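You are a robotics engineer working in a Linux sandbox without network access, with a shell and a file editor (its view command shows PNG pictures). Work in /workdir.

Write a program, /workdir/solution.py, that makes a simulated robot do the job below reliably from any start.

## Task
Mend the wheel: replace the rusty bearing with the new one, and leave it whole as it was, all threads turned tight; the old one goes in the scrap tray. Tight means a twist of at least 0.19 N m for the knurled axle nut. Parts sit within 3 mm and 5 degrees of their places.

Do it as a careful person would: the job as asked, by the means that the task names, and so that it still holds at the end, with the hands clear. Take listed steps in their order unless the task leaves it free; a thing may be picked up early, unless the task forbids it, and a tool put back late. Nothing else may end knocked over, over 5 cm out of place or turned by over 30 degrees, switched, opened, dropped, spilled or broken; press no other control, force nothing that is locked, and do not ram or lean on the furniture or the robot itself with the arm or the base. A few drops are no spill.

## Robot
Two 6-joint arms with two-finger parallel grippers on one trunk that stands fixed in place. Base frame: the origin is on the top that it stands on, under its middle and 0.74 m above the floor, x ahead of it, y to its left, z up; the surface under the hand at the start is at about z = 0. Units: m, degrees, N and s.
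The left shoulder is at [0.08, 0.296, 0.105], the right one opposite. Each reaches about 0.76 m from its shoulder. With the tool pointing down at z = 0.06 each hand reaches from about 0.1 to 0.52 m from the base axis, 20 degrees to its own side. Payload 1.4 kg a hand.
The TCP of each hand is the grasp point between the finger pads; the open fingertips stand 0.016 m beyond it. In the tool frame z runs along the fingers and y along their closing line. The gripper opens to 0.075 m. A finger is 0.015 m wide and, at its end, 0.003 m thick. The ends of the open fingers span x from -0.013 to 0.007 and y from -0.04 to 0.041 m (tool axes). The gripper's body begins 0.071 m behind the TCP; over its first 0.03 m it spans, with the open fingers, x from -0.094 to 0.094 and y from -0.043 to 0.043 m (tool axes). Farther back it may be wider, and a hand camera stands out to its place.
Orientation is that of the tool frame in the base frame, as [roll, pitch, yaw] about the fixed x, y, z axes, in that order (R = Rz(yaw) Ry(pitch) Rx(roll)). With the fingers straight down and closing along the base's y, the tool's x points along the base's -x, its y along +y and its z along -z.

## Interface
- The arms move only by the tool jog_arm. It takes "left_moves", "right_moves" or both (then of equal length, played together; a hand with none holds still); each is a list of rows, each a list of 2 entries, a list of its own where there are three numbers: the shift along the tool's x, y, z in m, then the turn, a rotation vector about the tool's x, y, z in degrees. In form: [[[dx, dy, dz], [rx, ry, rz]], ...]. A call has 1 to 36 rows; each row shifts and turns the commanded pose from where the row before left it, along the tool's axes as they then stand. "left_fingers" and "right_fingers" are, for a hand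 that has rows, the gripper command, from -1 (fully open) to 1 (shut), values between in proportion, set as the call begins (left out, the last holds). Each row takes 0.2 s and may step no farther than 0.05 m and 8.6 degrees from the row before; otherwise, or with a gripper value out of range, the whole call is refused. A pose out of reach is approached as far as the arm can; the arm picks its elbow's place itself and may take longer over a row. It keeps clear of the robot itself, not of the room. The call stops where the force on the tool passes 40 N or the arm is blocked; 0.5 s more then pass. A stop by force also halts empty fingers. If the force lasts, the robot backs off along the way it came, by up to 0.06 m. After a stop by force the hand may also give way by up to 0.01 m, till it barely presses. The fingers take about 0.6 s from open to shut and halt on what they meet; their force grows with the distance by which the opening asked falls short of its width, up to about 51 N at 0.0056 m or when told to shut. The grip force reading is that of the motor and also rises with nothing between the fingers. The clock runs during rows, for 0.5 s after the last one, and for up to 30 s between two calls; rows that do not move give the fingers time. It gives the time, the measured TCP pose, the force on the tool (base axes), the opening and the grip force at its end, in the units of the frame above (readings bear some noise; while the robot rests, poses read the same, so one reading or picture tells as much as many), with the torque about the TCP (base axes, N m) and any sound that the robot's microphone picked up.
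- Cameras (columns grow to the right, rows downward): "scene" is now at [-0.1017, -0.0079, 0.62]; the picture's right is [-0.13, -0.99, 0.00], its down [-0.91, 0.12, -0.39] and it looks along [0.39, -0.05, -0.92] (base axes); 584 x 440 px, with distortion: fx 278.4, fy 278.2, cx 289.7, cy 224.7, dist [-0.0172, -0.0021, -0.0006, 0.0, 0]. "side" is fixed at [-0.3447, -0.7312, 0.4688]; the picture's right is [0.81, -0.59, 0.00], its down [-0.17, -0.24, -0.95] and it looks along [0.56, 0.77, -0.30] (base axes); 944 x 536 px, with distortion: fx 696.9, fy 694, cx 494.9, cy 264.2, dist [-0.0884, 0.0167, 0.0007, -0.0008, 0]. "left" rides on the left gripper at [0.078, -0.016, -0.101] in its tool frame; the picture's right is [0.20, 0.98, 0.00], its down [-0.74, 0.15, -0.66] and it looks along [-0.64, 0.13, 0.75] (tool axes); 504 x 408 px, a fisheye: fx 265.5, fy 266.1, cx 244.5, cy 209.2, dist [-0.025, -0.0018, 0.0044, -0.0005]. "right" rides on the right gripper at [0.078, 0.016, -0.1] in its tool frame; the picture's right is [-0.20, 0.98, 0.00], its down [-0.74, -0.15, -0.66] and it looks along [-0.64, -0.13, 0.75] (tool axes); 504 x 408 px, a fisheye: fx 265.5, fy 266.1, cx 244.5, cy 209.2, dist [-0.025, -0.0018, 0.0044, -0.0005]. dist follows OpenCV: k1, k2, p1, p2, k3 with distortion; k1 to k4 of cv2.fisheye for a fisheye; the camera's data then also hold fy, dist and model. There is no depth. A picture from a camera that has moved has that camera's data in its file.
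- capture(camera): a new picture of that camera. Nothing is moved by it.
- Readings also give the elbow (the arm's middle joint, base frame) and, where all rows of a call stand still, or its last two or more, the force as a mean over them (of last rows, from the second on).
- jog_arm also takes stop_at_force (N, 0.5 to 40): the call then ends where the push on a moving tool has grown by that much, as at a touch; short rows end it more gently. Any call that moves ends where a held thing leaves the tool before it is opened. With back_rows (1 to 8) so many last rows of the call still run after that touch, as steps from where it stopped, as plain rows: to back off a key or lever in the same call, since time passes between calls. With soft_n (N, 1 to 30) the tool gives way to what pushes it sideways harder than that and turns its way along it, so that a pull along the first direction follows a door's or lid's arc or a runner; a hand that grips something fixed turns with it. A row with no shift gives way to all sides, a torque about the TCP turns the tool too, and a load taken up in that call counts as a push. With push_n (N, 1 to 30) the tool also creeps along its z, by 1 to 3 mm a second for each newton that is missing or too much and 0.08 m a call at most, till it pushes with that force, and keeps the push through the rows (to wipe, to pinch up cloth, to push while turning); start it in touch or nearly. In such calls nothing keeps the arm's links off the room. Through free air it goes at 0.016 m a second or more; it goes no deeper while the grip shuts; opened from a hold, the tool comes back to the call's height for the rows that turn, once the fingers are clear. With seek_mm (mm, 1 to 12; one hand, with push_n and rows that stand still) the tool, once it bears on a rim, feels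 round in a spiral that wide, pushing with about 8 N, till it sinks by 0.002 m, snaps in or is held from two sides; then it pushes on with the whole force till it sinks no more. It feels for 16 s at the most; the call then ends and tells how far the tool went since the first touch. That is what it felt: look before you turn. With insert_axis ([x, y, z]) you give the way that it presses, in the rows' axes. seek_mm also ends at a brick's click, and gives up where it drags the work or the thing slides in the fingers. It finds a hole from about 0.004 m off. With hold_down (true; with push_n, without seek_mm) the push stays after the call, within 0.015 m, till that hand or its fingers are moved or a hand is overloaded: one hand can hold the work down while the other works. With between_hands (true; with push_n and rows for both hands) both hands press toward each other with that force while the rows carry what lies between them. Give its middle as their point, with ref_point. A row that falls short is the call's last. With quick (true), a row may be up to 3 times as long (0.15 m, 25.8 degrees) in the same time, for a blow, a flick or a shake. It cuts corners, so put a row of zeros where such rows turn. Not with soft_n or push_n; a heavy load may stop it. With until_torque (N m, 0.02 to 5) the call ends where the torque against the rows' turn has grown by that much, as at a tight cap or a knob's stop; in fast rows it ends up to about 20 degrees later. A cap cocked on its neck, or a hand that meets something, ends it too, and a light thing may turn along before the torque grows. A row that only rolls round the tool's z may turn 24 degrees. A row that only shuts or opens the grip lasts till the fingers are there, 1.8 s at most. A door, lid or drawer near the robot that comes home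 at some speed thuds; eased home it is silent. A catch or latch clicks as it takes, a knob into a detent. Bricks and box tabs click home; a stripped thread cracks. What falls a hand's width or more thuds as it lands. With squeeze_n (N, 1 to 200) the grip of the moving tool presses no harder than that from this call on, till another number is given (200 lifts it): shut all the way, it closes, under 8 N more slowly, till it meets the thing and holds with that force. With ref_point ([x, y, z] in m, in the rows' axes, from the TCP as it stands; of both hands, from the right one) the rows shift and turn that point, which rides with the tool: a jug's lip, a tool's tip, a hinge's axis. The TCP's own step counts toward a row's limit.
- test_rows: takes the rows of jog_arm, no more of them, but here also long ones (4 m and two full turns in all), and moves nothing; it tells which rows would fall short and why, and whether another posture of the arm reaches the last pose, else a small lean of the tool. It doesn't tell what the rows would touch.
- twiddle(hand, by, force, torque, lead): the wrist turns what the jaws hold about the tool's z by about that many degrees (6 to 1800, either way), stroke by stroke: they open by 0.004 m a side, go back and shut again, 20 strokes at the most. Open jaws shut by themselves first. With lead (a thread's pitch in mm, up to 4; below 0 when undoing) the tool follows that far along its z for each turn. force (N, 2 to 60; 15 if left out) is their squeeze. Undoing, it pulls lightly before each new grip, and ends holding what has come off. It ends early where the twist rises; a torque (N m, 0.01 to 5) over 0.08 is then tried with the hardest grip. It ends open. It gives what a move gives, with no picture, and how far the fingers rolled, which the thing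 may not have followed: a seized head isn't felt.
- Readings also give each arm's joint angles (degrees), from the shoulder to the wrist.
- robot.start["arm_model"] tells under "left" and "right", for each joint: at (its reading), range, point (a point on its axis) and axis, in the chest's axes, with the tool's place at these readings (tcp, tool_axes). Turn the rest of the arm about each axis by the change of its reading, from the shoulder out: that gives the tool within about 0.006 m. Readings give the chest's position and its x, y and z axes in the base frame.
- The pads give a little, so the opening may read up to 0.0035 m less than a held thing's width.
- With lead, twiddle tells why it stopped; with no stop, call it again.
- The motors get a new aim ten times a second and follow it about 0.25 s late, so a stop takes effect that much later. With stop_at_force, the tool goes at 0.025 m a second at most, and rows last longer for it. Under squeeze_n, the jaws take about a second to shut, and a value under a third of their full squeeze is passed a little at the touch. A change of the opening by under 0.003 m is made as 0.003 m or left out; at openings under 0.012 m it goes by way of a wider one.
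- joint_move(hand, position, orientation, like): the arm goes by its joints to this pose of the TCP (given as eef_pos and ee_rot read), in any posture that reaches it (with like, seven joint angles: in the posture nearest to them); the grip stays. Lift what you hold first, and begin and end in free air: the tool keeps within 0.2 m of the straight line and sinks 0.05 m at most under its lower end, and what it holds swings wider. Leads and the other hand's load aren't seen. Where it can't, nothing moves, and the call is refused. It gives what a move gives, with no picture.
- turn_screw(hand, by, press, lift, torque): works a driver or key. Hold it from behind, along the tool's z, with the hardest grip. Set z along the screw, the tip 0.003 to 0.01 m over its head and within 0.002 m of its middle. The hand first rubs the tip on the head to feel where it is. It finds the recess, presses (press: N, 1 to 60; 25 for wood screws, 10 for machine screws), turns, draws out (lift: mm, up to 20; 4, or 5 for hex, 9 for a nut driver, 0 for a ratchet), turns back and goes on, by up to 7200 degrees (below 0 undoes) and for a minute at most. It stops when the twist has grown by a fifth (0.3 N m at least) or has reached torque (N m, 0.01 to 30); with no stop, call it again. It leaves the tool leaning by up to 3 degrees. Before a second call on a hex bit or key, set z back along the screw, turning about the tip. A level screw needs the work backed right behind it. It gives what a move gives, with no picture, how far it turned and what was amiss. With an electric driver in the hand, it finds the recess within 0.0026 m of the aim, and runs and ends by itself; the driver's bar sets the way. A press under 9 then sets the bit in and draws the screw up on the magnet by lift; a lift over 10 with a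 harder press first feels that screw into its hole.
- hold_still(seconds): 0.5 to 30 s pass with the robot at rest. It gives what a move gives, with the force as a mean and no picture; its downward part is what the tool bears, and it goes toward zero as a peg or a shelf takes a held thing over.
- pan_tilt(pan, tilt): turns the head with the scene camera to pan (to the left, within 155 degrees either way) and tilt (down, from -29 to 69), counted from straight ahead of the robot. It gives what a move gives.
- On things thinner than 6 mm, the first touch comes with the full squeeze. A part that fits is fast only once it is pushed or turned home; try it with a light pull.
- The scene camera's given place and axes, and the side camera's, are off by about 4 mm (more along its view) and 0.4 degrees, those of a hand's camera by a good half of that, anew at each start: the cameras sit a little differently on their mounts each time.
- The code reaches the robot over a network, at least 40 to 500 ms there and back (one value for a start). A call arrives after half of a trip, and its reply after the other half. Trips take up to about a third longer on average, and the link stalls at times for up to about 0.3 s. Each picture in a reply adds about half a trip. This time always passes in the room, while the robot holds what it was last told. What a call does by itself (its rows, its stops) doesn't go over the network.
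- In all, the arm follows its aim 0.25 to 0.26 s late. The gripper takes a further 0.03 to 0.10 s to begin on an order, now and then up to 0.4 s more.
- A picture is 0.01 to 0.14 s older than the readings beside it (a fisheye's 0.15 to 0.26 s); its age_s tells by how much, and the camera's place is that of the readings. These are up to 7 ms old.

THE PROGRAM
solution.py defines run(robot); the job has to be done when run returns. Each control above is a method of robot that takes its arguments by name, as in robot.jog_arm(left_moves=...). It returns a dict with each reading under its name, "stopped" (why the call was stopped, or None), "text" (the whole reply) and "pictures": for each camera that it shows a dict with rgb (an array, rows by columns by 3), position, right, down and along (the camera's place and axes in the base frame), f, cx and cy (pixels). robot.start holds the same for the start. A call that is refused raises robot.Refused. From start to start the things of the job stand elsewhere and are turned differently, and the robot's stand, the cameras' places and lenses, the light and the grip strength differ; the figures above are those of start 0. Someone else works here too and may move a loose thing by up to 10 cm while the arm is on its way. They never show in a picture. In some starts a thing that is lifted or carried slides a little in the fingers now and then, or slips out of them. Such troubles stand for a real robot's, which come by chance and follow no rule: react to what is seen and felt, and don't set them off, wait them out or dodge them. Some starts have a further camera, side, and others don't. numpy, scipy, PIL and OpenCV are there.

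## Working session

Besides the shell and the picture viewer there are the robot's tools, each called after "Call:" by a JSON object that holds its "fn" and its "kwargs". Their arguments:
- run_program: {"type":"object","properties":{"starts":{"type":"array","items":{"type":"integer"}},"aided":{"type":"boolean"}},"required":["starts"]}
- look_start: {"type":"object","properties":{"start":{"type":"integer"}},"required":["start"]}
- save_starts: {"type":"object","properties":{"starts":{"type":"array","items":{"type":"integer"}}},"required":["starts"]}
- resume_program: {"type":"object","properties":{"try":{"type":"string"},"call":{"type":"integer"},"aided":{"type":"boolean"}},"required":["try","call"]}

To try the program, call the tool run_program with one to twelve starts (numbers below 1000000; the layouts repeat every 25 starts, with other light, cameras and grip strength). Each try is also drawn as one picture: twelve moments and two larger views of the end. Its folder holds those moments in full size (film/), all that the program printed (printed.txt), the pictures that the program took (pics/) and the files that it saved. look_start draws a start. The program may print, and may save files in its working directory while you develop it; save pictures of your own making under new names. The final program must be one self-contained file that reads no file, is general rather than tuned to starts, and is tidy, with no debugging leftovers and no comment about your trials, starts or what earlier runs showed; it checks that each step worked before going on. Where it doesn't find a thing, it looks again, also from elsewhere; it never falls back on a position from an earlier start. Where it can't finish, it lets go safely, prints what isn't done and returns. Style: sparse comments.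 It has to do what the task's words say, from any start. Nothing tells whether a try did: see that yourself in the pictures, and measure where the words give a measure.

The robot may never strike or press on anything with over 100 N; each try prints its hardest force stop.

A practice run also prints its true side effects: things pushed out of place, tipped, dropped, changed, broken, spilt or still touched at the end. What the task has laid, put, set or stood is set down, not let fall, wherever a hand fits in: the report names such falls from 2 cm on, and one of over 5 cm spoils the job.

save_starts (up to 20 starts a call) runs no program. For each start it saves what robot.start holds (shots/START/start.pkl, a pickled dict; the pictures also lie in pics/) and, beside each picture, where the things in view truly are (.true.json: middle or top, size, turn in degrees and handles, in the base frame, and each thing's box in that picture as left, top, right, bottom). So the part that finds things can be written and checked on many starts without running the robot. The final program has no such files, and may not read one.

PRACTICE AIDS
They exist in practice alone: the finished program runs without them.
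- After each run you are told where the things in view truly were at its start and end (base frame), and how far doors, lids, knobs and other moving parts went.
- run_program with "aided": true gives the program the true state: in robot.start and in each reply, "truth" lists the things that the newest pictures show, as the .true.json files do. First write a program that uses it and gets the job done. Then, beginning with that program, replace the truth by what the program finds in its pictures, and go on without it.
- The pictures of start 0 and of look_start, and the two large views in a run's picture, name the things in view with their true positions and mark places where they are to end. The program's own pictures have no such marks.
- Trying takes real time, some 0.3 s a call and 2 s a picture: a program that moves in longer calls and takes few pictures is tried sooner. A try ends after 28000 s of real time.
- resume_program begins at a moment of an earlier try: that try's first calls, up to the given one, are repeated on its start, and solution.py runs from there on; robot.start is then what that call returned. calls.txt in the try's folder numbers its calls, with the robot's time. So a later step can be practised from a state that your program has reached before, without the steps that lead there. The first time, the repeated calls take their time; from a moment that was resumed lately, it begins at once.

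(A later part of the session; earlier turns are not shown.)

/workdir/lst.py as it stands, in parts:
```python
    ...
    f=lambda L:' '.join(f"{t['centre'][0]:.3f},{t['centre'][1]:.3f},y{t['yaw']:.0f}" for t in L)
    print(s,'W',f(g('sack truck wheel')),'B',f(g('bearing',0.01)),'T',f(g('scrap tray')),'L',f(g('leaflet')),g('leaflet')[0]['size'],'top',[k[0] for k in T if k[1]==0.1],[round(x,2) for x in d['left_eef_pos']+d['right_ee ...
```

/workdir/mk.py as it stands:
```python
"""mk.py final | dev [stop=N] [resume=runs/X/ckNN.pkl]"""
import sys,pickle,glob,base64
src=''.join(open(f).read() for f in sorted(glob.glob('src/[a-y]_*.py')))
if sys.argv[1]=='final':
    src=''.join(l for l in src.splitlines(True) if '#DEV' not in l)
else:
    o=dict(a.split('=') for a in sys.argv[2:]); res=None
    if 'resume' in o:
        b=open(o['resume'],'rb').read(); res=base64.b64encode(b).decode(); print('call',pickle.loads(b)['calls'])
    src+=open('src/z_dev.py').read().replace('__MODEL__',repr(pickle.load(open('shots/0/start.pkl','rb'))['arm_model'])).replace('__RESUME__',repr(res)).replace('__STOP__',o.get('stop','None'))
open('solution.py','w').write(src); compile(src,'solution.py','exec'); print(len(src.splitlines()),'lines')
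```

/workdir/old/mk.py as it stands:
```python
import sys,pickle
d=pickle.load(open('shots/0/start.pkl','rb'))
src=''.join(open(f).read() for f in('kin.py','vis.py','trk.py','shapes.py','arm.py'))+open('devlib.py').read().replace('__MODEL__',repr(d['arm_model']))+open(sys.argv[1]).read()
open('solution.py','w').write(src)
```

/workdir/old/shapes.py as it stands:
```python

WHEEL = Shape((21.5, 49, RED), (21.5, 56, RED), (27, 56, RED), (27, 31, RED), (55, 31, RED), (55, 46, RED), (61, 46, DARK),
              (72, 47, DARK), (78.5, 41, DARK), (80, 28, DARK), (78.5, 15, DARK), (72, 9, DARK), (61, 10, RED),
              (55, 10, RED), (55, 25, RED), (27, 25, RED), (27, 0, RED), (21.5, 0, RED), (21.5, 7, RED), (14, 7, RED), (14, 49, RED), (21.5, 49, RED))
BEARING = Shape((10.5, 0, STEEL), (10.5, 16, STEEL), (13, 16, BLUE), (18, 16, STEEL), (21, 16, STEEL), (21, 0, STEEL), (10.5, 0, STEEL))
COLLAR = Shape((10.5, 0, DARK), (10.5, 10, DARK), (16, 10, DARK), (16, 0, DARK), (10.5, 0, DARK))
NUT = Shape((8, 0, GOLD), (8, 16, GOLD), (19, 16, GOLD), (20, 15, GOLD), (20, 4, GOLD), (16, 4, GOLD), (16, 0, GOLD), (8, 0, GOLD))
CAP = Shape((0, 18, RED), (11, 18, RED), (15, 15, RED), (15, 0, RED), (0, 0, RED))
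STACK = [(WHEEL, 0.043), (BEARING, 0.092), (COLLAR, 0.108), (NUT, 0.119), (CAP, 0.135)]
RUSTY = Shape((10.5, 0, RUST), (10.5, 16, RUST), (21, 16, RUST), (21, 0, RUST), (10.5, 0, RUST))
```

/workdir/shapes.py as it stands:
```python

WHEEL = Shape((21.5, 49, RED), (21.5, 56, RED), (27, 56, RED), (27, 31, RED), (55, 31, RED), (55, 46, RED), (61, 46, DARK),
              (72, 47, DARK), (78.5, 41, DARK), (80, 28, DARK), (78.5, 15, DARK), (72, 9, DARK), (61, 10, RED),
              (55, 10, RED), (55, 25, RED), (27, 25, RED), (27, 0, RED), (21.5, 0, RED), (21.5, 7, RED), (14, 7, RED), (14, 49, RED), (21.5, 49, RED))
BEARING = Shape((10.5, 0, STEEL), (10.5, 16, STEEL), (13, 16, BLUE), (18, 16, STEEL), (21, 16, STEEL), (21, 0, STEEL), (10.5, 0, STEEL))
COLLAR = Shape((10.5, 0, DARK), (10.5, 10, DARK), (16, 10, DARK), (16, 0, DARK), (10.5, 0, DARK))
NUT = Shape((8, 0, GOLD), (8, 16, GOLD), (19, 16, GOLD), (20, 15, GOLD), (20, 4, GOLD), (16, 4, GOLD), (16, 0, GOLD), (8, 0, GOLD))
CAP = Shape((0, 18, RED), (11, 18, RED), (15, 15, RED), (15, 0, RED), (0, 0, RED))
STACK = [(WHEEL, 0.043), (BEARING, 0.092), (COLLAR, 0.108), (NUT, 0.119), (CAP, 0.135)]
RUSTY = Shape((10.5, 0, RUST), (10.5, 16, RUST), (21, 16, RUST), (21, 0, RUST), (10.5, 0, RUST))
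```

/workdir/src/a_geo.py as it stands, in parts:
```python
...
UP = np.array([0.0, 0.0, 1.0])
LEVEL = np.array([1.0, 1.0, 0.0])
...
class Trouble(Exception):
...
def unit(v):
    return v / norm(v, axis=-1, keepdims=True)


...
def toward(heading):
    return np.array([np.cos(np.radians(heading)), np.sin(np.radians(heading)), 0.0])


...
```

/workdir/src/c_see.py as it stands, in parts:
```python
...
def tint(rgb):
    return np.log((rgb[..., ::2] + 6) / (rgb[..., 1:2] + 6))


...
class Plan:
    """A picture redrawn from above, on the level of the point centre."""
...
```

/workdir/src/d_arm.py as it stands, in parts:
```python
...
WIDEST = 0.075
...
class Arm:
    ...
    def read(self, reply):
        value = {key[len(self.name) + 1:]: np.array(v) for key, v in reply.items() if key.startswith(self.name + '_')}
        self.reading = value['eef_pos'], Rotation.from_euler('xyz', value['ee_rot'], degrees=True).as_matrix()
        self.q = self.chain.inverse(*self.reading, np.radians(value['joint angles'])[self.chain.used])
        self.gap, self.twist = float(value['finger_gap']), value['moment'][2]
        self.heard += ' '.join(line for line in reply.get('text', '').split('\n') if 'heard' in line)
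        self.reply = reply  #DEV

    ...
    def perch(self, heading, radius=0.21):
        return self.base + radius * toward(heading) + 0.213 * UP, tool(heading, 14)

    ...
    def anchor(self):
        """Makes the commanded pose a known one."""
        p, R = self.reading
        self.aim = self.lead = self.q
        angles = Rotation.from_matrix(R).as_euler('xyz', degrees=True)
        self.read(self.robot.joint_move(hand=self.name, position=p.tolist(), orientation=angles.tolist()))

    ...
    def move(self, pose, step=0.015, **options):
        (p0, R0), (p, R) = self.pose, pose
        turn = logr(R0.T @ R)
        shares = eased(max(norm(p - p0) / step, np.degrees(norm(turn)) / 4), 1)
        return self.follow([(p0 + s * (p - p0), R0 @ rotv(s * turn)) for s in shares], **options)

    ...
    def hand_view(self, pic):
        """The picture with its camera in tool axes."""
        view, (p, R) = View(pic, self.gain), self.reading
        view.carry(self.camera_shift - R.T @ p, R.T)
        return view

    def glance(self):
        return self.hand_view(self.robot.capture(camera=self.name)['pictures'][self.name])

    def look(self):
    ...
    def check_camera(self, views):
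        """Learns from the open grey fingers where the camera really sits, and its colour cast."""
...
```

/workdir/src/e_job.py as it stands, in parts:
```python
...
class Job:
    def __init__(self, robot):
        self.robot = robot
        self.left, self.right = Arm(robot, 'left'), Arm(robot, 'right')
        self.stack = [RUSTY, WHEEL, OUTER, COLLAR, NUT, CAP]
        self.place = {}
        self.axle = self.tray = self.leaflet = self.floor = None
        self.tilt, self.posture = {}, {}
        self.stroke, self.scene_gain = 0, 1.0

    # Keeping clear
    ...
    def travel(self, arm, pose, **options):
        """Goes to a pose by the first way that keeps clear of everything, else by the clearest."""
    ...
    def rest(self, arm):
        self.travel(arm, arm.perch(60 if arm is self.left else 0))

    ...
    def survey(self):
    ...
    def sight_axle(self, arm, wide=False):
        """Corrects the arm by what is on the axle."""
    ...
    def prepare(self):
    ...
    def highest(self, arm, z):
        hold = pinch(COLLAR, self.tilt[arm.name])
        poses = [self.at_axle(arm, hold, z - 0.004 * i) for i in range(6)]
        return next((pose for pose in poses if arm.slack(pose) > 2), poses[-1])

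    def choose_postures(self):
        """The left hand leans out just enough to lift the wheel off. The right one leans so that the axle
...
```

```bash
cd /workdir && sed -n 331,700p src/e_job.py
```

```text
        arm.rise(0.11)

    def park(self, arm, part):
        arm.work_at('table')
        foot = self.parking_spot(arm, part)
        R = tool(arm.heading(foot), self.tilt[arm.name])
        self.travel(arm, stand(arm.hold, foot + 0.06 * UP, R))
        self.check_hold(arm)
        self.set_down(arm, arm.hold, foot, R, part.opening)
        if not self.sight_loose(arm, part, self.place[part]):
            self.search(arm, part, foot)

    def scrap(self, arm, part):
        """The hand comes down steeply between the tray's walls, so the bearing touches down on its edge."""
        arm.work_at('table')
        tilt, opening = -8, part.width + 0.014
        axis = tool(0, tilt).T @ UP
        hold = part.body(arm.hold.at(0.008) - 0.014 * axis, axis)
        for _ in range(4):
            foot = self.tray[0] + TRAY_FLOOR * UP
            R = self.best_hand(arm, hold, foot, tilt, opening, 0.1)[1]
            self.travel(arm, stand(hold, foot + 0.1 * UP, R))
            if not self.see_tray(arm.look(), foot, 0.25):
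                self.rest(arm)
                self.see_tray(self.overview(-20), foot, 0.5)
            elif norm((self.tray[0] - foot)[:2]) < 0.025:
                break
        else:
            raise Trouble('the scrap tray was not found')
        foot = self.tray[0] + TRAY_FLOOR * UP
        self.set_down(arm, hold, foot, R, opening)
        self.see_tray(arm.look(), foot, 0.25)
        if not self.sight_loose(arm, part, foot):
            self.search(arm, part, foot)

    def stir(self, arm, z, radius):
        """Moves the held part round in a small circle while it bears down."""
        p, R = self.at_axle(arm, arm.hold, z)
        ways = [toward(a) * min(1, a / 90, (540 - a) / 90) for a in range(30, 541, 30)]
        arm.follow([(p + radius * way, rotv(0.02 * np.cross(UP, way)) @ R) for way in ways])

    def feed(self, arm, end):
        """Lowers the held part along the axle, feeling round where it catches."""
        z = arm.held.foot[2]
        while z > end:
            z = max(end, z - (0.011 if z > 0.1 or z < end + 0.02 else 0.02))
            arm.move(self.at_axle(arm, arm.hold, z), step=0.005)
            log('  feed %.0f' % (z * 1000), (arm.held.foot - self.axle) * 1000, true_place(arm, arm.part))  #DEV
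            for radius in (0.002, 0.004, 0.006, None):
                if arm.held.foot[2] < z + 0.0045:
                    break
                if radius is None:
                    raise Trouble(f'the {arm.part.name} catches on the axle')
                self.stir(arm, max(z, arm.held.foot[2] - 0.006), radius)
                arm.move(self.at_axle(arm, arm.hold, z), step=0.005)
                log('  stirred', radius, (arm.held.foot - self.axle) * 1000, true_place(arm, arm.part))  #DEV

    def put_on(self, arm, part):
        self.over_axle(arm)
        self.check_hold(arm)
        arm.move(self.at_axle(arm, arm.hold, AXLE.height + 0.008), step=0.005, free=True)
        if WHEEL in self.stack:
            self.sight_axle(arm)
        arm.heard = ''
        if part is NUT:
            self.screw_on(arm)
        elif part is CAP:
            self.feed(arm, part.seat + 0.001)
            self.press_home(arm)
        else:
            self.feed(arm, part.seat)
            self.stir(arm, part.seat - 0.004, 0.002)
        arm.let_go(part.opening)
        self.stack.append(part)
        self.place[part] = self.axle + part.seat * UP
        hold = pinch(part, self.tilt[arm.name])
        if part is NUT:
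            self.swing(arm, hold, 0, part.seat)
        arm.move(self.at_axle(arm, hold, part.seat + 0.03), step=0.01, opening=WIDEST)
        found = self.sight_on_axle(arm, part, (part.seat, part.seat + 0.008))
        arm.move(self.at_axle(arm, pinch(COLLAR, self.tilt[arm.name]), 0.17), step=0.012)
        if not found:
            self.search(arm, part, self.axle)

    def press_home(self, arm):
        for force in (12, 18, 24, 30):
            if 'snap' in arm.heard or 'click' in arm.heard:
                return
            arm.move(self.at_axle(arm, arm.hold, CAP.seat), push=force)
            log('  press', force, arm.heard, true_place(arm, CAP))  #DEV
        arm.move(self.at_axle(arm, arm.hold, CAP.seat))
        if self.lifts(arm, 0.005):
            raise Trouble('the cap does not snap on')

    # The nut

    def turn_of(self, arm):
        return np.degrees(logr(arm.pose[1] @ self.posture[arm.name].T)[2])

    def swing(self, arm, hold, turn, z, pitch=0.0, **options):
        """Turns the hand about the axle to the angle turn, along a thread that starts at the height z."""
        start = self.turn_of(arm)
        turns = (turn - start) * eased(abs(turn - start), 15 if options.get('quick') else 7.5)
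        return arm.follow([self.at_axle(arm, hold, z + pitch * a / 360, start + a) for a in turns], **options)

    def lifts(self, arm, height=0.007):
        """Whether the held part follows a light pull."""
        p, R = arm.pose
        arm.move((p + height * UP, R), step=0.004)
        log('  pull %.1f' % ((arm.pose[0][2] - p[2]) * 1000), 'twist %.2f' % arm.twist, true_place(arm, arm.part))  #DEV
        return arm.pose[0][2] - p[2] > 0.55 * height

    def regrip(self, arm, hold, turn):
        arm.let_go(0.062)
        self.swing(arm, hold, turn, self.place[NUT][2], quick=True)
        if not self.close_on(arm, NUT, self.place[NUT]):
            raise Trouble('the fingers missed the nut')

    def turn_nut(self, arm, hold, turn, **options):
        start = self.turn_of(arm)
        finished = self.swing(arm, hold, turn, self.place[NUT][2], PITCH, **options)
        z = self.place[NUT][2] + PITCH * (self.turn_of(arm) - start) / 360
        self.place[NUT] = self.axle + np.clip(z, NUT.seat, THREAD_TOP) * UP
        log('  turned %.0f' % (self.turn_of(arm) - start), 'twist %.2f' % arm.twist, (arm.held.foot - self.axle) * 1000)  #DEV
        return finished

    def unscrew(self, arm, hold):
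        for _ in range(int(10 * 180 / self.stroke)):
            if self.lifts(arm):
                return self.swing(arm, arm.hold, 0, THREAD_TOP + 0.008)
            self.regrip(arm, hold, -self.stroke)
            self.turn_nut(arm, hold, self.stroke)
        arm.let_go(NUT.opening)
        raise Trouble('the nut does not come off')

    def screw_on(self, arm):
        hover, bearing_down = THREAD_TOP + 0.007, THREAD_TOP - 0.004
        self.feed(arm, hover)
        for attempt in range(4):
            self.swing(arm, arm.hold, self.stroke, hover)
            arm.move(self.at_axle(arm, arm.hold, bearing_down, self.stroke), step=0.004)
            log('  on thread', (arm.held.foot - self.axle) * 1000, true_place(arm, NUT))  #DEV
            self.swing(arm, arm.hold, -self.stroke, bearing_down - 0.002 * attempt, PITCH, until_torque=0.25)
            if not self.lifts(arm):
                break
            self.swing(arm, arm.hold, 0, hover)
            self.check_hold(arm)
            self.sight_axle(arm)
        else:
            raise Trouble('the nut does not take the thread')
        self.stack.append(NUT)
        self.place[NUT] = self.axle + (THREAD_TOP - PITCH / 2) * UP
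        hold = pinch(NUT, self.tilt[arm.name])
        for _ in range(int(9 * 180 / self.stroke)):
            self.regrip(arm, hold, self.stroke)
            if not self.turn_nut(arm, hold, -self.stroke, until_torque=0.25) or arm.twist > 0.28:
                if self.tighten(arm, hold):
                    return self.stack.remove(NUT)
        arm.let_go(NUT.opening)
        raise Trouble('the nut does not get tight')

    def tighten(self, arm, hold):
        """Turns on by small steps until the twist felt is well above what is asked for and the wrist's friction."""
        turn, most = self.turn_of(arm), 0.0
        for step in range(1, 7):
            arm.move(self.at_axle(arm, hold, self.place[NUT][2], turn - 1.7 * step))
            log('  tighten %.1f twist %.2f' % (self.turn_of(arm) - turn, arm.twist), true_place(arm, NUT))  #DEV
            most = max(most, arm.twist)
            if most > 0.42:
                break
        return most > 0.33

    # The steps

    def prepare(self):
        for arm in (self.left, self.right):
            views = [arm.hand_view(self.robot.start['pictures'][arm.name])] if arm.gap > 0.074 else []
            arm.anchor()
            p, R = arm.pose
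            arm.move((p + 0.04 * unit(arm.base - p * LEVEL) + 0.02 * UP, R), opening=WIDEST)
            for heading in (0, 60) if arm is self.left else (30, 0):
                self.travel(arm, arm.perch(heading))
                views.append(arm.glance())
            arm.check_camera(views)
        self.survey()
        plan = Plan(self.left.look(), self.left.base + 0.15 * toward(60), 0.35, 0.004)
        colour = tint(cv2.blur(plan.rgb, (3, 3)))
        self.floor = plan, (np.abs(colour - np.median(colour[plan.seen > 0], axis=0)) < 0.075).all(-1)
        self.choose_postures()
        for arm in (self.right, self.left):
            for z in (0.195, 0.175):
                self.travel(arm, self.highest(arm, z))
                if not self.sight_axle(arm, wide=z > 0.19):
                    raise Trouble(f'the {arm.name} hand camera does not see the wheel')
            if arm is self.right:
                self.rest(arm)

    def highest(self, arm, z):
        hold = pinch(COLLAR, self.tilt[arm.name])
        poses = [self.at_axle(arm, hold, z - 0.004 * i) for i in range(6)]
        return next((pose for pose in poses if arm.slack(pose) > 2), poses[-1])

    def choose_postures(self):
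        """The left hand leans out just enough to lift the wheel off. The right one leans so that the axle
        passes between its body and its camera when it reaches down to the lower bearing."""
        arm, heading = self.left, self.left.heading(self.axle)
        tilts = [t for t in range(13, 37, 2) if arm.slack(stand(pinch(WHEEL, t), self.axle + CLEAR * UP, tool(heading, t))) > 4]
        if not tilts:
            raise Trouble('the wheel is out of reach')
        self.tilt = {'left': tilts[0], 'right': -25}
        self.posture['left'] = tool(heading, tilts[0])
        hold = pinch(NUT, tilts[0])
        self.stroke = next((a for a in range(95, 30, -5)
                            if arm.slack(*(self.at_axle(arm, hold, THREAD_TOP + 0.01, s * (a + 8)) for s in (-1, 1))) > 3), 30)
        self.posture['right'] = self.best_hand(self.right, pinch(RUSTY, -25), self.axle + RUSTY.seat * UP, -25, WIDEST, 0.145,
                                               [AXLE, *self.stack], range(-130, -99, 5))[1]
        log('postures', self.tilt, self.stroke)  #DEV

    def done(self, part, put):
        if part not in self.place:
            return False
        if put == self.put_on:
            return part in self.stack and self.place[part][2] <= part.seat
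        if put == self.scrap:
            return part not in self.stack and self.in_tray(self.place[part])
        return part not in self.stack and norm((self.place[part] - self.axle)[:2]) > 0.2

    def shift(self, arm, part, put):
        """Takes the part from wherever it is and puts it, again and again until that is seen to have worked."""
        lost = None
        for _ in range(6):
            try:
                if lost is not None:
                    near, lost = lost, None
                    self.search(arm, part, near)
                    if part not in (NUT, CAP) and self.done(part, put):
                        return
                if not arm.part:
                    self.take(arm, part)
                put(arm, part)
                if self.done(part, put):
                    return
            except (Trouble, self.robot.Refused) as trouble:
                print(f'{part.name}: {trouble}')
                if isinstance(trouble, Slipped):
                    lost = arm.held.foot
                    arm.let_go(WIDEST)
                self.back_off(arm)
        raise Trouble(f'the {part.name} could not be put in its place')

    def back_off(self, arm):
        if arm.part in self.stack:
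            arm.let_go(arm.part.opening)
        try:
            arm.rise(0.21 if arm.part is WHEEL else 0.19, step=0.008)
            arm.anchor()
        except (Trouble, self.robot.Refused) as trouble:
            print(trouble)

    def steps(self):
        left, right, parts = self.left, self.right, [CAP, NUT, COLLAR, OUTER, WHEEL]
        steps = [('finding the parts', self.prepare)]
        steps += [(f'taking off the {part.name}', self.shift, left, part, self.park) for part in parts]
        steps += [('making room', self.rest, left),
                  ('scrapping the rusty bearing', self.shift, right, RUSTY, self.scrap),
                  ('fitting the new bearing', self.shift, right, SPARE, self.put_on),
                  ('making room', self.rest, right)]
        steps += [(f'fitting the {part.name}', self.shift, left, part, self.put_on) for part in parts[::-1]]
        return steps + [('clearing the hands', self.rest, left)]

    def give_up(self):
        for arm in (self.left, self.right):
            try:
                if arm.part:
                    (self.park if arm is self.left else self.scrap)(arm, arm.part)
                self.rest(arm)
            except (Trouble, self.robot.Refused) as trouble:
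                print(trouble)


def run(robot):
    job = Job(robot)
    steps = job.steps()
    for i, (name, action, *arguments) in enumerate(steps):
        if skip_step(job, i, name): continue  #DEV
        try:
            action(*arguments)
        except (Trouble, robot.Refused) as trouble:
            print(f'Stopped: {trouble}. Not done: {", ".join(step[0] for step in steps[i:])}.')
            return job.give_up()
    print('The wheel is mended.')
```

Call:
{"fn": "run_program", "kwargs": {"starts": [0,13], "aided": true}}

```text
start 0: the program ran to its end; ended at 70 s after 44 calls; force stops 0; side effects: none; picture: runs/019_start0/film.png
truly, at the start (base frame, m): bearing middle [0.041, -0.127, 0.008], turned -161.0 degrees; sack truck wheel middle [0.165, 0.05, 0.071], turned -90.0 degrees; bearing middle [0.165, 0.05, 0.1], turned -90.0 degrees; spacer collar middle [0.165, 0.05, 0.113], turned -90.0 degrees; knurled axle nut middle [0.165, 0.05, 0.127], turned -90.0 degrees; hub cap middle [0.165, 0.05, 0.144], turned -90.0 degrees; scrap tray inside top [0.26, -0.22, 0.004], turned -90.0 degrees; leaflet middle [0.398, 0.096, 0.133], turned -91.0 degrees; scrap tray middle [0.26, -0.22, 0.018], turned -90.0 degrees; deadbolt middle [0.665, -0.01, 0.01], turned -11.0 degrees
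truly, at the end (base frame, m): bearing middle [0.041, -0.127, 0.008], turned -161.0 degrees; sack truck wheel middle [0.165, 0.05, 0.071], turned -90.0 degrees; bearing middle [0.165, 0.05, 0.1], turned -90.0 degrees; spacer collar middle [0.165, 0.05, 0.113], turned -90.0 degrees; knurled axle nut middle [0.165, 0.05, 0.127], turned -90.0 degrees; hub cap middle [0.378, 0.416, 0.009], turned -3.0 degrees; scrap tray inside top [0.26, -0.22, 0.004], turned -90.0 degrees; scrap tray middle [0.26, -0.22, 0.018], turned -90.0 degrees; leaflet middle [0.398, 0.096, 0.133], turned -91.0 degrees; bolt keep middle [0.315, 0.75, 0.012], turned -86.0 degrees; way bar (green end pushed in: it drives in; red: o middle [0.514, 0.813, 0.108], slid to 0.005 (shut -0.005, open 0.005); electric cross screwdriver shaft middle [0.52, 0.813, 0.055], turned to -0.0 degrees (shut 0.0, open 360.0); electric cross screwdriver middle [0.519, 0.813, 0.159], turned -90.0 degrees; door key middle [0.429, 0.835, 0.042], turned -90.0 degrees
truly, parts that move: way bar (green end pushed in: it drives in; red: o slides from -5 (shut) to 5 (open) mm: 5 at the start, 5 to 5 on the way, 5 at the end; electric cross screwdriver shaft turns from 0 (shut) to 360 (open) degrees: -0 at the start, -0 to -0 on the way, -0 at the end
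   0 === step 0 finding the parts call 0 real 0
   3 travel left [270.1 300.1 213. ] vias 0 room 94
   5 travel left [165.1 482.  213. ] vias 0 room 121
   8 left camera [-1.  -1.6 -0.3] res 0.14
  12 travel right [ 242.  -194.9  213. ] vias 0 room 103
  14 travel right [ 270.1 -299.9  213. ] vias 0 room 121
  17 right camera [ 1.5 -0.1 -3.5] res 0.30
  18   tray 0.76 [ 262. -208.    0.] 90
  18 survey [164.  60.   0.] (array([ 0.3, -0.2,  0. ]), 90) (array([0.3, 0.1, 0. ]), 0) [ 0.  -0.1  0. ]
  18 postures {'left': 13, 'right': -25} 85
  18 travel right [165.7  58.3 213.9] vias 0 room 49
  25   fit axle q=0.95 [-2.3 -8.8 -7.5] [-0.7  1.3] pic 7
  25 travel right [165.7  58.3 193.9] vias 0 room 32
  28   fit axle q=0.92 [ 0.3 -0.5  0.8] [-0.3 -0.1] pic 8
  28 travel right [ 270.1 -299.9  213. ] vias 0 room 31
  33 travel left [162.3  63.9 213.3] vias 0 room 43
  40   fit axle q=0.80 [-3.5 -4.1 -3.8] [ 2.6 -0.3] pic 9
  40 travel left [162.3  63.9 193.3] vias 0 room 32
  42   fit axle q=0.76 [ 0.7 -0.4  0.2] [ 0.3 -0.3] pic 10
  42 === step 1 taking off the cap call 24 real 45
  42 travel left [162.3  63.9 191.3] vias 0 room 30
  43   fit axle q=0.76 [ 0.3 -0.1  0.1] [ 0.2 -0.2] pic 11
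  43   fit base q=1.00 [ 0.2 -0.1  0.2] [ 0.3 -0.3] pic 12
  43   on axle cap q=0.92 [ -0.   -0.3 133.8] seat 135.0 lean 0.6
  46   fit axle q=0.71 [ 0.3 -0.6  0.2] [ 0.  -0.3] pic 13
  49   grip cap gap 28.8 51.8 TRUE [165  50 135] t0 y-90
  52   !! heard: pop gap 28.8
  52   fit hold q=0.79 [ 0.1 -0.8 -0.4] [-0.1 -0.5] pic 15
  52 travel left [365.4 412.   79.8] vias 1 room 14
  58   fit hold q=0.67 [-0.1  0.6  0.5] [0.8 1. ] pic 16
  64   set down [371.1 414.1  -1.8] depth 0.009 TRUE [378 416   1] t2 y-3
  70   fit cap q=1.00 [-1.   2.1 -4.2] [ 0.3 -0.8] pic 18
The wheel is mended.
friction left [[5, 7, 7, 6, 6, 4], [3, 8, 10, 5, 6, 6]]
friction right [[5, 8, 6, 7, 7, 4], [4, 9, 9, 4, 7, 4]]

start 13: the program ran to its end; ended at 73 s after 45 calls; force stops 0; side effects: none; picture: runs/019_start13/film.png
truly, at the start (base frame, m): bearing middle [0.028, -0.146, 0.008], turned -109.0 degrees; sack truck wheel middle [0.165, -0.05, 0.071], turned -90.0 degrees; bearing middle [0.165, -0.05, 0.1], turned -90.0 degrees; spacer collar middle [0.165, -0.05, 0.113], turned -90.0 degrees; knurled axle nut middle [0.165, -0.05, 0.127], turned -90.0 degrees; hub cap middle [0.165, -0.05, 0.144], turned -90.0 degrees; scrap tray inside top [0.26, -0.32, 0.004], turned -90.0 degrees; scrap tray middle [0.26, -0.32, 0.018], turned -90.0 degrees; leaflet middle [0.437, 0.033, 0.133], turned -109.0 degrees; deadbolt middle [0.665, -0.11, 0.01], turned -11.0 degrees; bolt keep middle [0.315, 0.65, 0.012], turned -86.0 degrees; way bar (green end pushed in: it drives in; red: o middle [0.514, 0.713, 0.108], slid to 0.005 (shut -0.005, open 0.005); electric cross screwdriver middle [0.519, 0.713, 0.159], turned -90.0 degrees; electric cross screwdriver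 shaft middle [0.52, 0.713, 0.055], turned to -0.0 degrees (shut 0.0, open 360.0); door key middle [0.429, 0.735, 0.042], turned -90.0 degrees
truly, at the end (base frame, m): bearing middle [0.028, -0.146, 0.008], turned -109.0 degrees; sack truck wheel middle [0.165, -0.05, 0.071], turned -90.0 degrees; bearing middle [0.165, -0.05, 0.1], turned -90.0 degrees; spacer collar middle [0.165, -0.05, 0.113], turned -90.0 degrees; knurled axle nut middle [0.165, -0.05, 0.127], turned -90.0 degrees; hub cap middle [0.293, 0.381, 0.009], turned 4.0 degrees; scrap tray inside top [0.26, -0.32, 0.004], turned -90.0 degrees; scrap tray middle [0.26, -0.32, 0.018], turned -90.0 degrees; bolt keep middle [0.315, 0.65, 0.012], turned -86.0 degrees; leaflet middle [0.434, 0.041, 0.133], turned -110.0 degrees; door key middle [0.429, 0.735, 0.042], turned -90.0 degrees; electric cross screwdriver middle [0.519, 0.713, 0.159], turned -90.0 degrees; lock cover middle [0.305, 0.79, 0.007], turned -90.0 degrees; square spindle middle [0.425, 0.78, 0.033], turned -90.0 degrees; pin block middle [0.425, 0.791, 0.012], turned -90.0 degrees; tool block middle [0.52, 0.755, 0.035], turned -90.0 degrees
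truly, parts that move: way bar (green end pushed in: it drives in; red: o slides from -5 (shut) to 5 (open) mm: 5 at the start, 5 to 5 on the way, 5 at the end; electric cross screwdriver shaft turns from 0 (shut) to 360 (open) degrees: -0 at the start, -0 to -0 on the way, -0 at the end
   0 === step 0 finding the parts call 0 real 0
   3 travel left [269.9 300.1 213. ] vias 0 room 98
   6 travel left [164.9 482.  213. ] vias 0 room 121
   9 left camera [-3.1 -2.3 -2.7] res 0.03
  12 travel right [ 241.8 -194.9  213. ] vias 0 room 103
  15 travel right [ 269.9 -299.9  213. ] vias 0 room 121
  18 right camera [ 0.5  0.8 -4. ] res 0.06
  19   tray 0.69 [ 262. -312.    0.] 90
  19 survey [162. -42.   0.] (array([ 0.3, -0.3,  0. ]), 90) (array([0.3, 0.1, 0. ]), -20) [ 0.  -0.1  0. ]
  19 postures {'left': 15, 'right': -25} 75
  19 travel right [163.3 -44.  213.9] vias 0 room 41
  26   fit axle q=0.94 [ -0.3 -18.9  -4.9] [4.1 2.4] pic 7
  26 travel right [163.3 -44.  193.9] vias 0 room 32
  29   fit axle q=0.91 [ 2.3 -0.8 -1. ] [-0.1  0.2] pic 8
  29 travel right [ 269.9 -299.9  213. ] vias 0 room 33
  34 travel left [160.7 -37.7 213.1] vias 0 room 44
  41   fit axle q=0.75 [-4.3 -4.  -4.1] [ 2.8 -0.1] pic 9
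  41 travel left [160.7 -37.7 193.1] vias 0 room 32
  43   fit axle q=0.70 [ 1.6 -0.5  0.4] [ 0.6 -0.5] pic 10
  43 === step 1 taking off the cap call 24 real 49
  43 travel left [160.7 -37.7 191.1] vias 0 room 29
  44   fit axle q=0.74 [-0.4 -0.2 -0.3] [ 0.1 -0.1] pic 11
  44   fit base q=1.00 [0.  0.  0.3] [ 0.1 -0.1] pic 12
  44   on axle cap q=0.97 [ -0.   -0.4 133.4] seat 135.0 lean 0.4
  47   fit axle q=0.67 [-0.8 -0.6  0.1] [ 0.1 -0.3] pic 13
  51   grip cap gap 28.6 56.0 TRUE [165 -50 135] t0 y-90
  54   !! heard: pop gap 28.6
  54   fit hold q=0.87 [ 0.8  0.6 -0.6] [ 0.2 -0.2] pic 15
  54 travel left [282.  380.3  79.2] vias 0 room 13
  59   fit hold q=0.67 [-0.8 -0.4  1.7] [-0.1  0.1] pic 16
  67   set down [285.3 382.7  -5.4] depth 0.014 TRUE [293 381   0] t2 y4
  72   fit cap q=1.00 [ 0.8  1.  -8. ] [-0.1 -0.1] pic 18
The wheel is mended.
friction left [[3, 7, 5, 6, 6, 5], [4, 9, 11, 6, 6, 6]]
friction right [[4, 7, 6, 6, 5, 3], [4, 8, 10, 5, 7, 5]]
```

View /workdir/runs/019_start13/film.png

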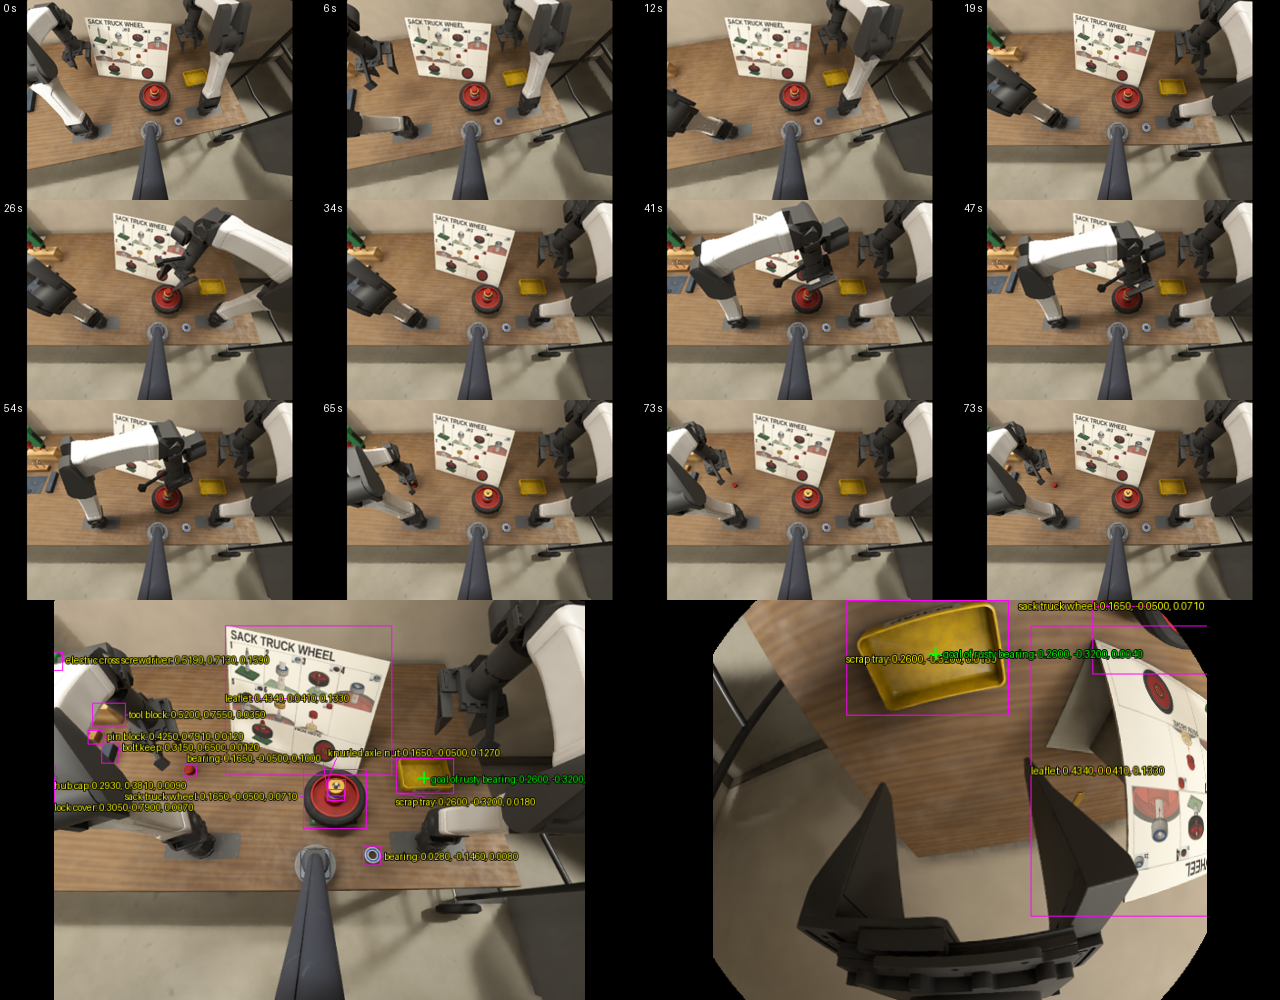

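```bash
cd /workdir && cat runs/019_start13/calls.txt | cut -c1-220; ls runs/019_start13 runs/019_start13/film; cat dv.py; cat mont.py
```

```text
1 0.8 s joint_move
2 2.9 s jog_arm
3 5.5 s jog_arm
4 5.6 s capture
5 9.4 s jog_arm
6 9.5 s capture
7 10.4 s joint_move
8 12.5 s jog_arm
9 15.1 s jog_arm
10 15.2 s capture
11 17.9 s jog_arm
12 18.1 s capture
13 19.4 s pan_tilt
14 19.5 s capture
15 21.1 s capture
16 26.4 s jog_arm
17 26.5 s capture
18 28.6 s jog_arm
19 28.7 s capture
20 34.2 s jog_arm
21 40.7 s jog_arm
22 40.8 s capture
23 42.9 s jog_arm
24 43.0 s capture
25 44.5 s jog_arm
26 44.6 s capture
27 44.9 s capture
28 46.9 s jog_arm
29 47.0 s capture
30 49.5 s jog_arm
31 51.2 s jog_arm
32 51.4 s capture
33 53.6 s jog_arm
34 53.8 s capture
35 58.7 s jog_arm
36 58.8 s capture
37 61.1 s jog_arm
38 63.5 s jog_arm
39 65.4 s jog_arm
40 67.4 s jog_arm
41 67.5 s capture
42 68.4 s jog_arm
43 69.7 s jog_arm
44 72.5 s jog_arm
45 72.6 s capture
runs/019_start13:
calls.txt
ck00.pkl
ck01.pkl
film
film.png
pics
printed.txt
solution.py
tracks.pkl

runs/019_start13/film:
00_0s.png
01_6s.png
02_12s.png
03_19s.png
04_26s.png
05_34s.png
06_41s.png
07_47s.png
08_54s.png
09_65s.png
10_73s.png
11_73s.png
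import pickle,json,sys,glob
for f in ('a_geo','b_parts','c_see'): exec(open(f'/workdir/src/{f}.py').read())
TRACKS=[]; trace=lambda *a:None
from mont import mont
np.set_printoptions(precision=1, suppress=True, linewidth=200)
def loadpic(base):
    base=base.replace('.png','')
    p=json.load(open(base+'.json')); p['rgb']=cv2.imread(base+'.png')[...,::-1].copy(); return p
def zoom(pic,box,k):
    x0,y0,x1,y1=box
    M=np.array([[k,0,-x0*k],[0,k,-y0*k]],float)
    im=cv2.warpAffine(np.ascontiguousarray(pic['rgb'][...,::-1]),M,(int((x1-x0)*k),int((y1-y0)*k)),flags=cv2.INTER_CUBIC)
    def dots(uv,col=(0,255,0),r=1):
        for u in (np.asarray(uv).reshape(-1,2)-[x0,y0])*k:
            if np.all(np.abs(u)<1e4): cv2.circle(im,(int(round(u[0]*4)),int(round(u[1]*4))),int(r*4),col,-1,cv2.LINE_AA,2)
    return im,dots
def overlay(pic,v,size=380,pad=12):
    (P,uv,n,a,b,off,clear,res)=v.last
    c=(uv.min(0)+uv.max(0))/2; h=(uv.max(0)-uv.min(0)).max()/2+pad
    im,dots=zoom(pic,(*(c-h),*(c+h)),size/(2*h))
    fit=uv+n*(off-res)[:,None]; good=(clear>0.3)&(np.abs(res)<1)
    dots(fit[good],(0,255,0)); dots(fit[~good],(255,0,255))
    return im
def rpy(a): return Rotation.from_euler('xyz',a,degrees=True).as_matrix()
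def things(s):
    T={}
    for f in glob.glob(f'/workdir/shots/{s}/pics/*.true.json'):
        for t in json.load(open(f))['things']:
            if 'centre' in t: T[t['name']+('0' if t['name']=='bearing' and t['centre'][2]<0.05 else '')]=t
    return T
import cv2,sys,numpy as np
def mont(files,out,cols=3,scale=1.0,labels=None):
    ims=[cv2.imread(f) if isinstance(f,str) else f for f in files]
    h=max(i.shape[0] for i in ims); w=max(i.shape[1] for i in ims)
    rows=(len(ims)+cols-1)//cols
    M=np.zeros((rows*h,cols*w,3),np.uint8)
    for k,i in enumerate(ims):
        r,c=divmod(k,cols); M[r*h:r*h+i.shape[0],c*w:c*w+i.shape[1]]=i
        lab=labels[k] if labels else (files[k][-22:] if isinstance(files[k],str) else str(k))
        cv2.putText(M,str(lab),(c*w+3,r*h+14),0,0.45,(0,255,255),1)
    if scale!=1: M=cv2.resize(M,None,fx=scale,fy=scale,interpolation=cv2.INTER_AREA if scale<1 else cv2.INTER_CUBIC)
    cv2.imwrite(out,M)
if __name__=='__main__':
    mont(sys.argv[4:],sys.argv[1],int(sys.argv[2]),float(sys.argv[3]))
```

```bash
cd /workdir && python3 - <<'E'
import re
s=open('src/e_job.py').read()
a=s.index("    def prepare(self):"); b=s.index("    def highest(self")
s=s[:a]+'''    def prepare(self):
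        views = {}
        for arm in (self.left, self.right):
            views[arm] = [arm.hand_view(self.robot.start['pictures'][arm.name])] if arm.gap > 0.074 else []
            arm.anchor()
            p, R = arm.pose
            arm.move((p + 0.04 * unit(arm.base - p * LEVEL) + 0.02 * UP, R), opening=WIDEST)
            self.travel(arm, arm.perch(0))
            views[arm].append(arm.glance())
        self.rest(self.left)
        self.survey()
        plan = Plan(self.left.look(), self.left.base + 0.15 * toward(60), 0.35, 0.004)
        colour = tint(cv2.blur(plan.rgb, (3, 3)))
        self.floor = plan, (np.abs(colour - np.median(colour[plan.seen > 0], axis=0)) < 0.075).all(-1)
        self.choose_postures()
        for arm in (self.right, self.left):
            self.travel(arm, self.highest(arm, 0.195))
            arm.check_camera(views[arm] + [arm.glance()])
            seen = self.sight_axle(arm, wide=True)
            self.travel(arm, self.highest(arm, 0.175))
            if not self.sight_axle(arm, wide=not seen):
                raise Trouble(f'the {arm.name} hand camera does not see the wheel')
            if arm is self.right:
                self.rest(arm)

'''+s[b:]
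s=s.replace("        self.stroke, self.scene_gain = 0, 1.0\n","        self.stroke = 0\n")
open('src/e_job.py','w').write(s)
import pickle
for i in range(0,40,3):
    st=pickle.load(open(f'shots/{i}/start.pkl','rb')); print(i,st['left_eef_pos'],st['left_ee_rot'],st['right_eef_pos'],st['right_ee_rot'],st['left_finger_gap'])
E
python3 mk.py dev
```

```text
0 [0.2989, 0.2433, 0.1307] [-179.4, 0.0, 180.0] [0.3977, -0.2943, 0.1251] [179.3, -0.7, 179.9] 0.0749
3 [0.3061, 0.2943, 0.1366] [-179.2, 0.3, -179.8] [0.396, -0.2945, 0.1274] [179.4, -0.7, 179.8] 0.0749
6 [0.3052, 0.2946, 0.1199] [-179.3, -0.3, -179.6] [0.3983, -0.2945, 0.125] [179.2, -0.5, 179.8] 0.075
9 [0.3059, 0.2947, 0.1203] [-179.3, -0.1, -179.7] [0.3971, -0.2944, 0.1304] [179.2, 0.3, 179.7] 0.075
12 [0.305, 0.2944, 0.127] [-179.2, -0.2, -179.7] [0.398, -0.2942, 0.1256] [179.3, -0.4, 179.7] 0.075
15 [0.3985, 0.2935, 0.1168] [-179.2, -0.1, -179.7] [0.3983, -0.2937, 0.1248] [179.2, -0.6, 179.8] 0.0751
18 [0.2932, 0.3734, 0.1311] [-179.6, 0.0, -179.7] [0.397, -0.2937, 0.124] [179.2, -0.4, 179.8] 0.0749
21 [0.3053, 0.2948, 0.139] [-179.4, -0.3, -179.8] [0.3979, -0.2947, 0.1249] [179.2, -0.6, 179.7] 0.075
24 [0.3058, 0.2943, 0.1328] [-179.2, -0.2, -179.8] [0.3982, -0.2938, 0.125] [179.3, -0.5, 179.8] 0.075
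27 [0.3976, 0.2942, 0.1153] [-179.4, -0.2, -179.7] [0.3991, -0.2943, 0.1249] [179.4, -0.4, 179.7] 0.0749
30 [0.305, 0.2951, 0.1416] [-179.3, 0.0, -179.9] [0.3978, -0.2939, 0.1252] [179.3, -0.5, 179.8] 0.0751
33 [0.3973, 0.2936, 0.1364] [-179.3, 0.2, -179.8] [0.3982, -0.2945, 0.1245] [179.5, -0.5, 179.9] 0.075
36 [0.3059, 0.2946, 0.1344] [-179.4, -0.1, 180.0] [0.3982, -0.2938, 0.1251] [179.3, -0.5, 179.9] 0.075
39 [0.397, 0.2944, 0.1227] [-179.4, -0.4, -179.7] [0.3868, -0.22, 0.1285] [179.4, -0.2, -179.5] 0.075
1385 lines
```

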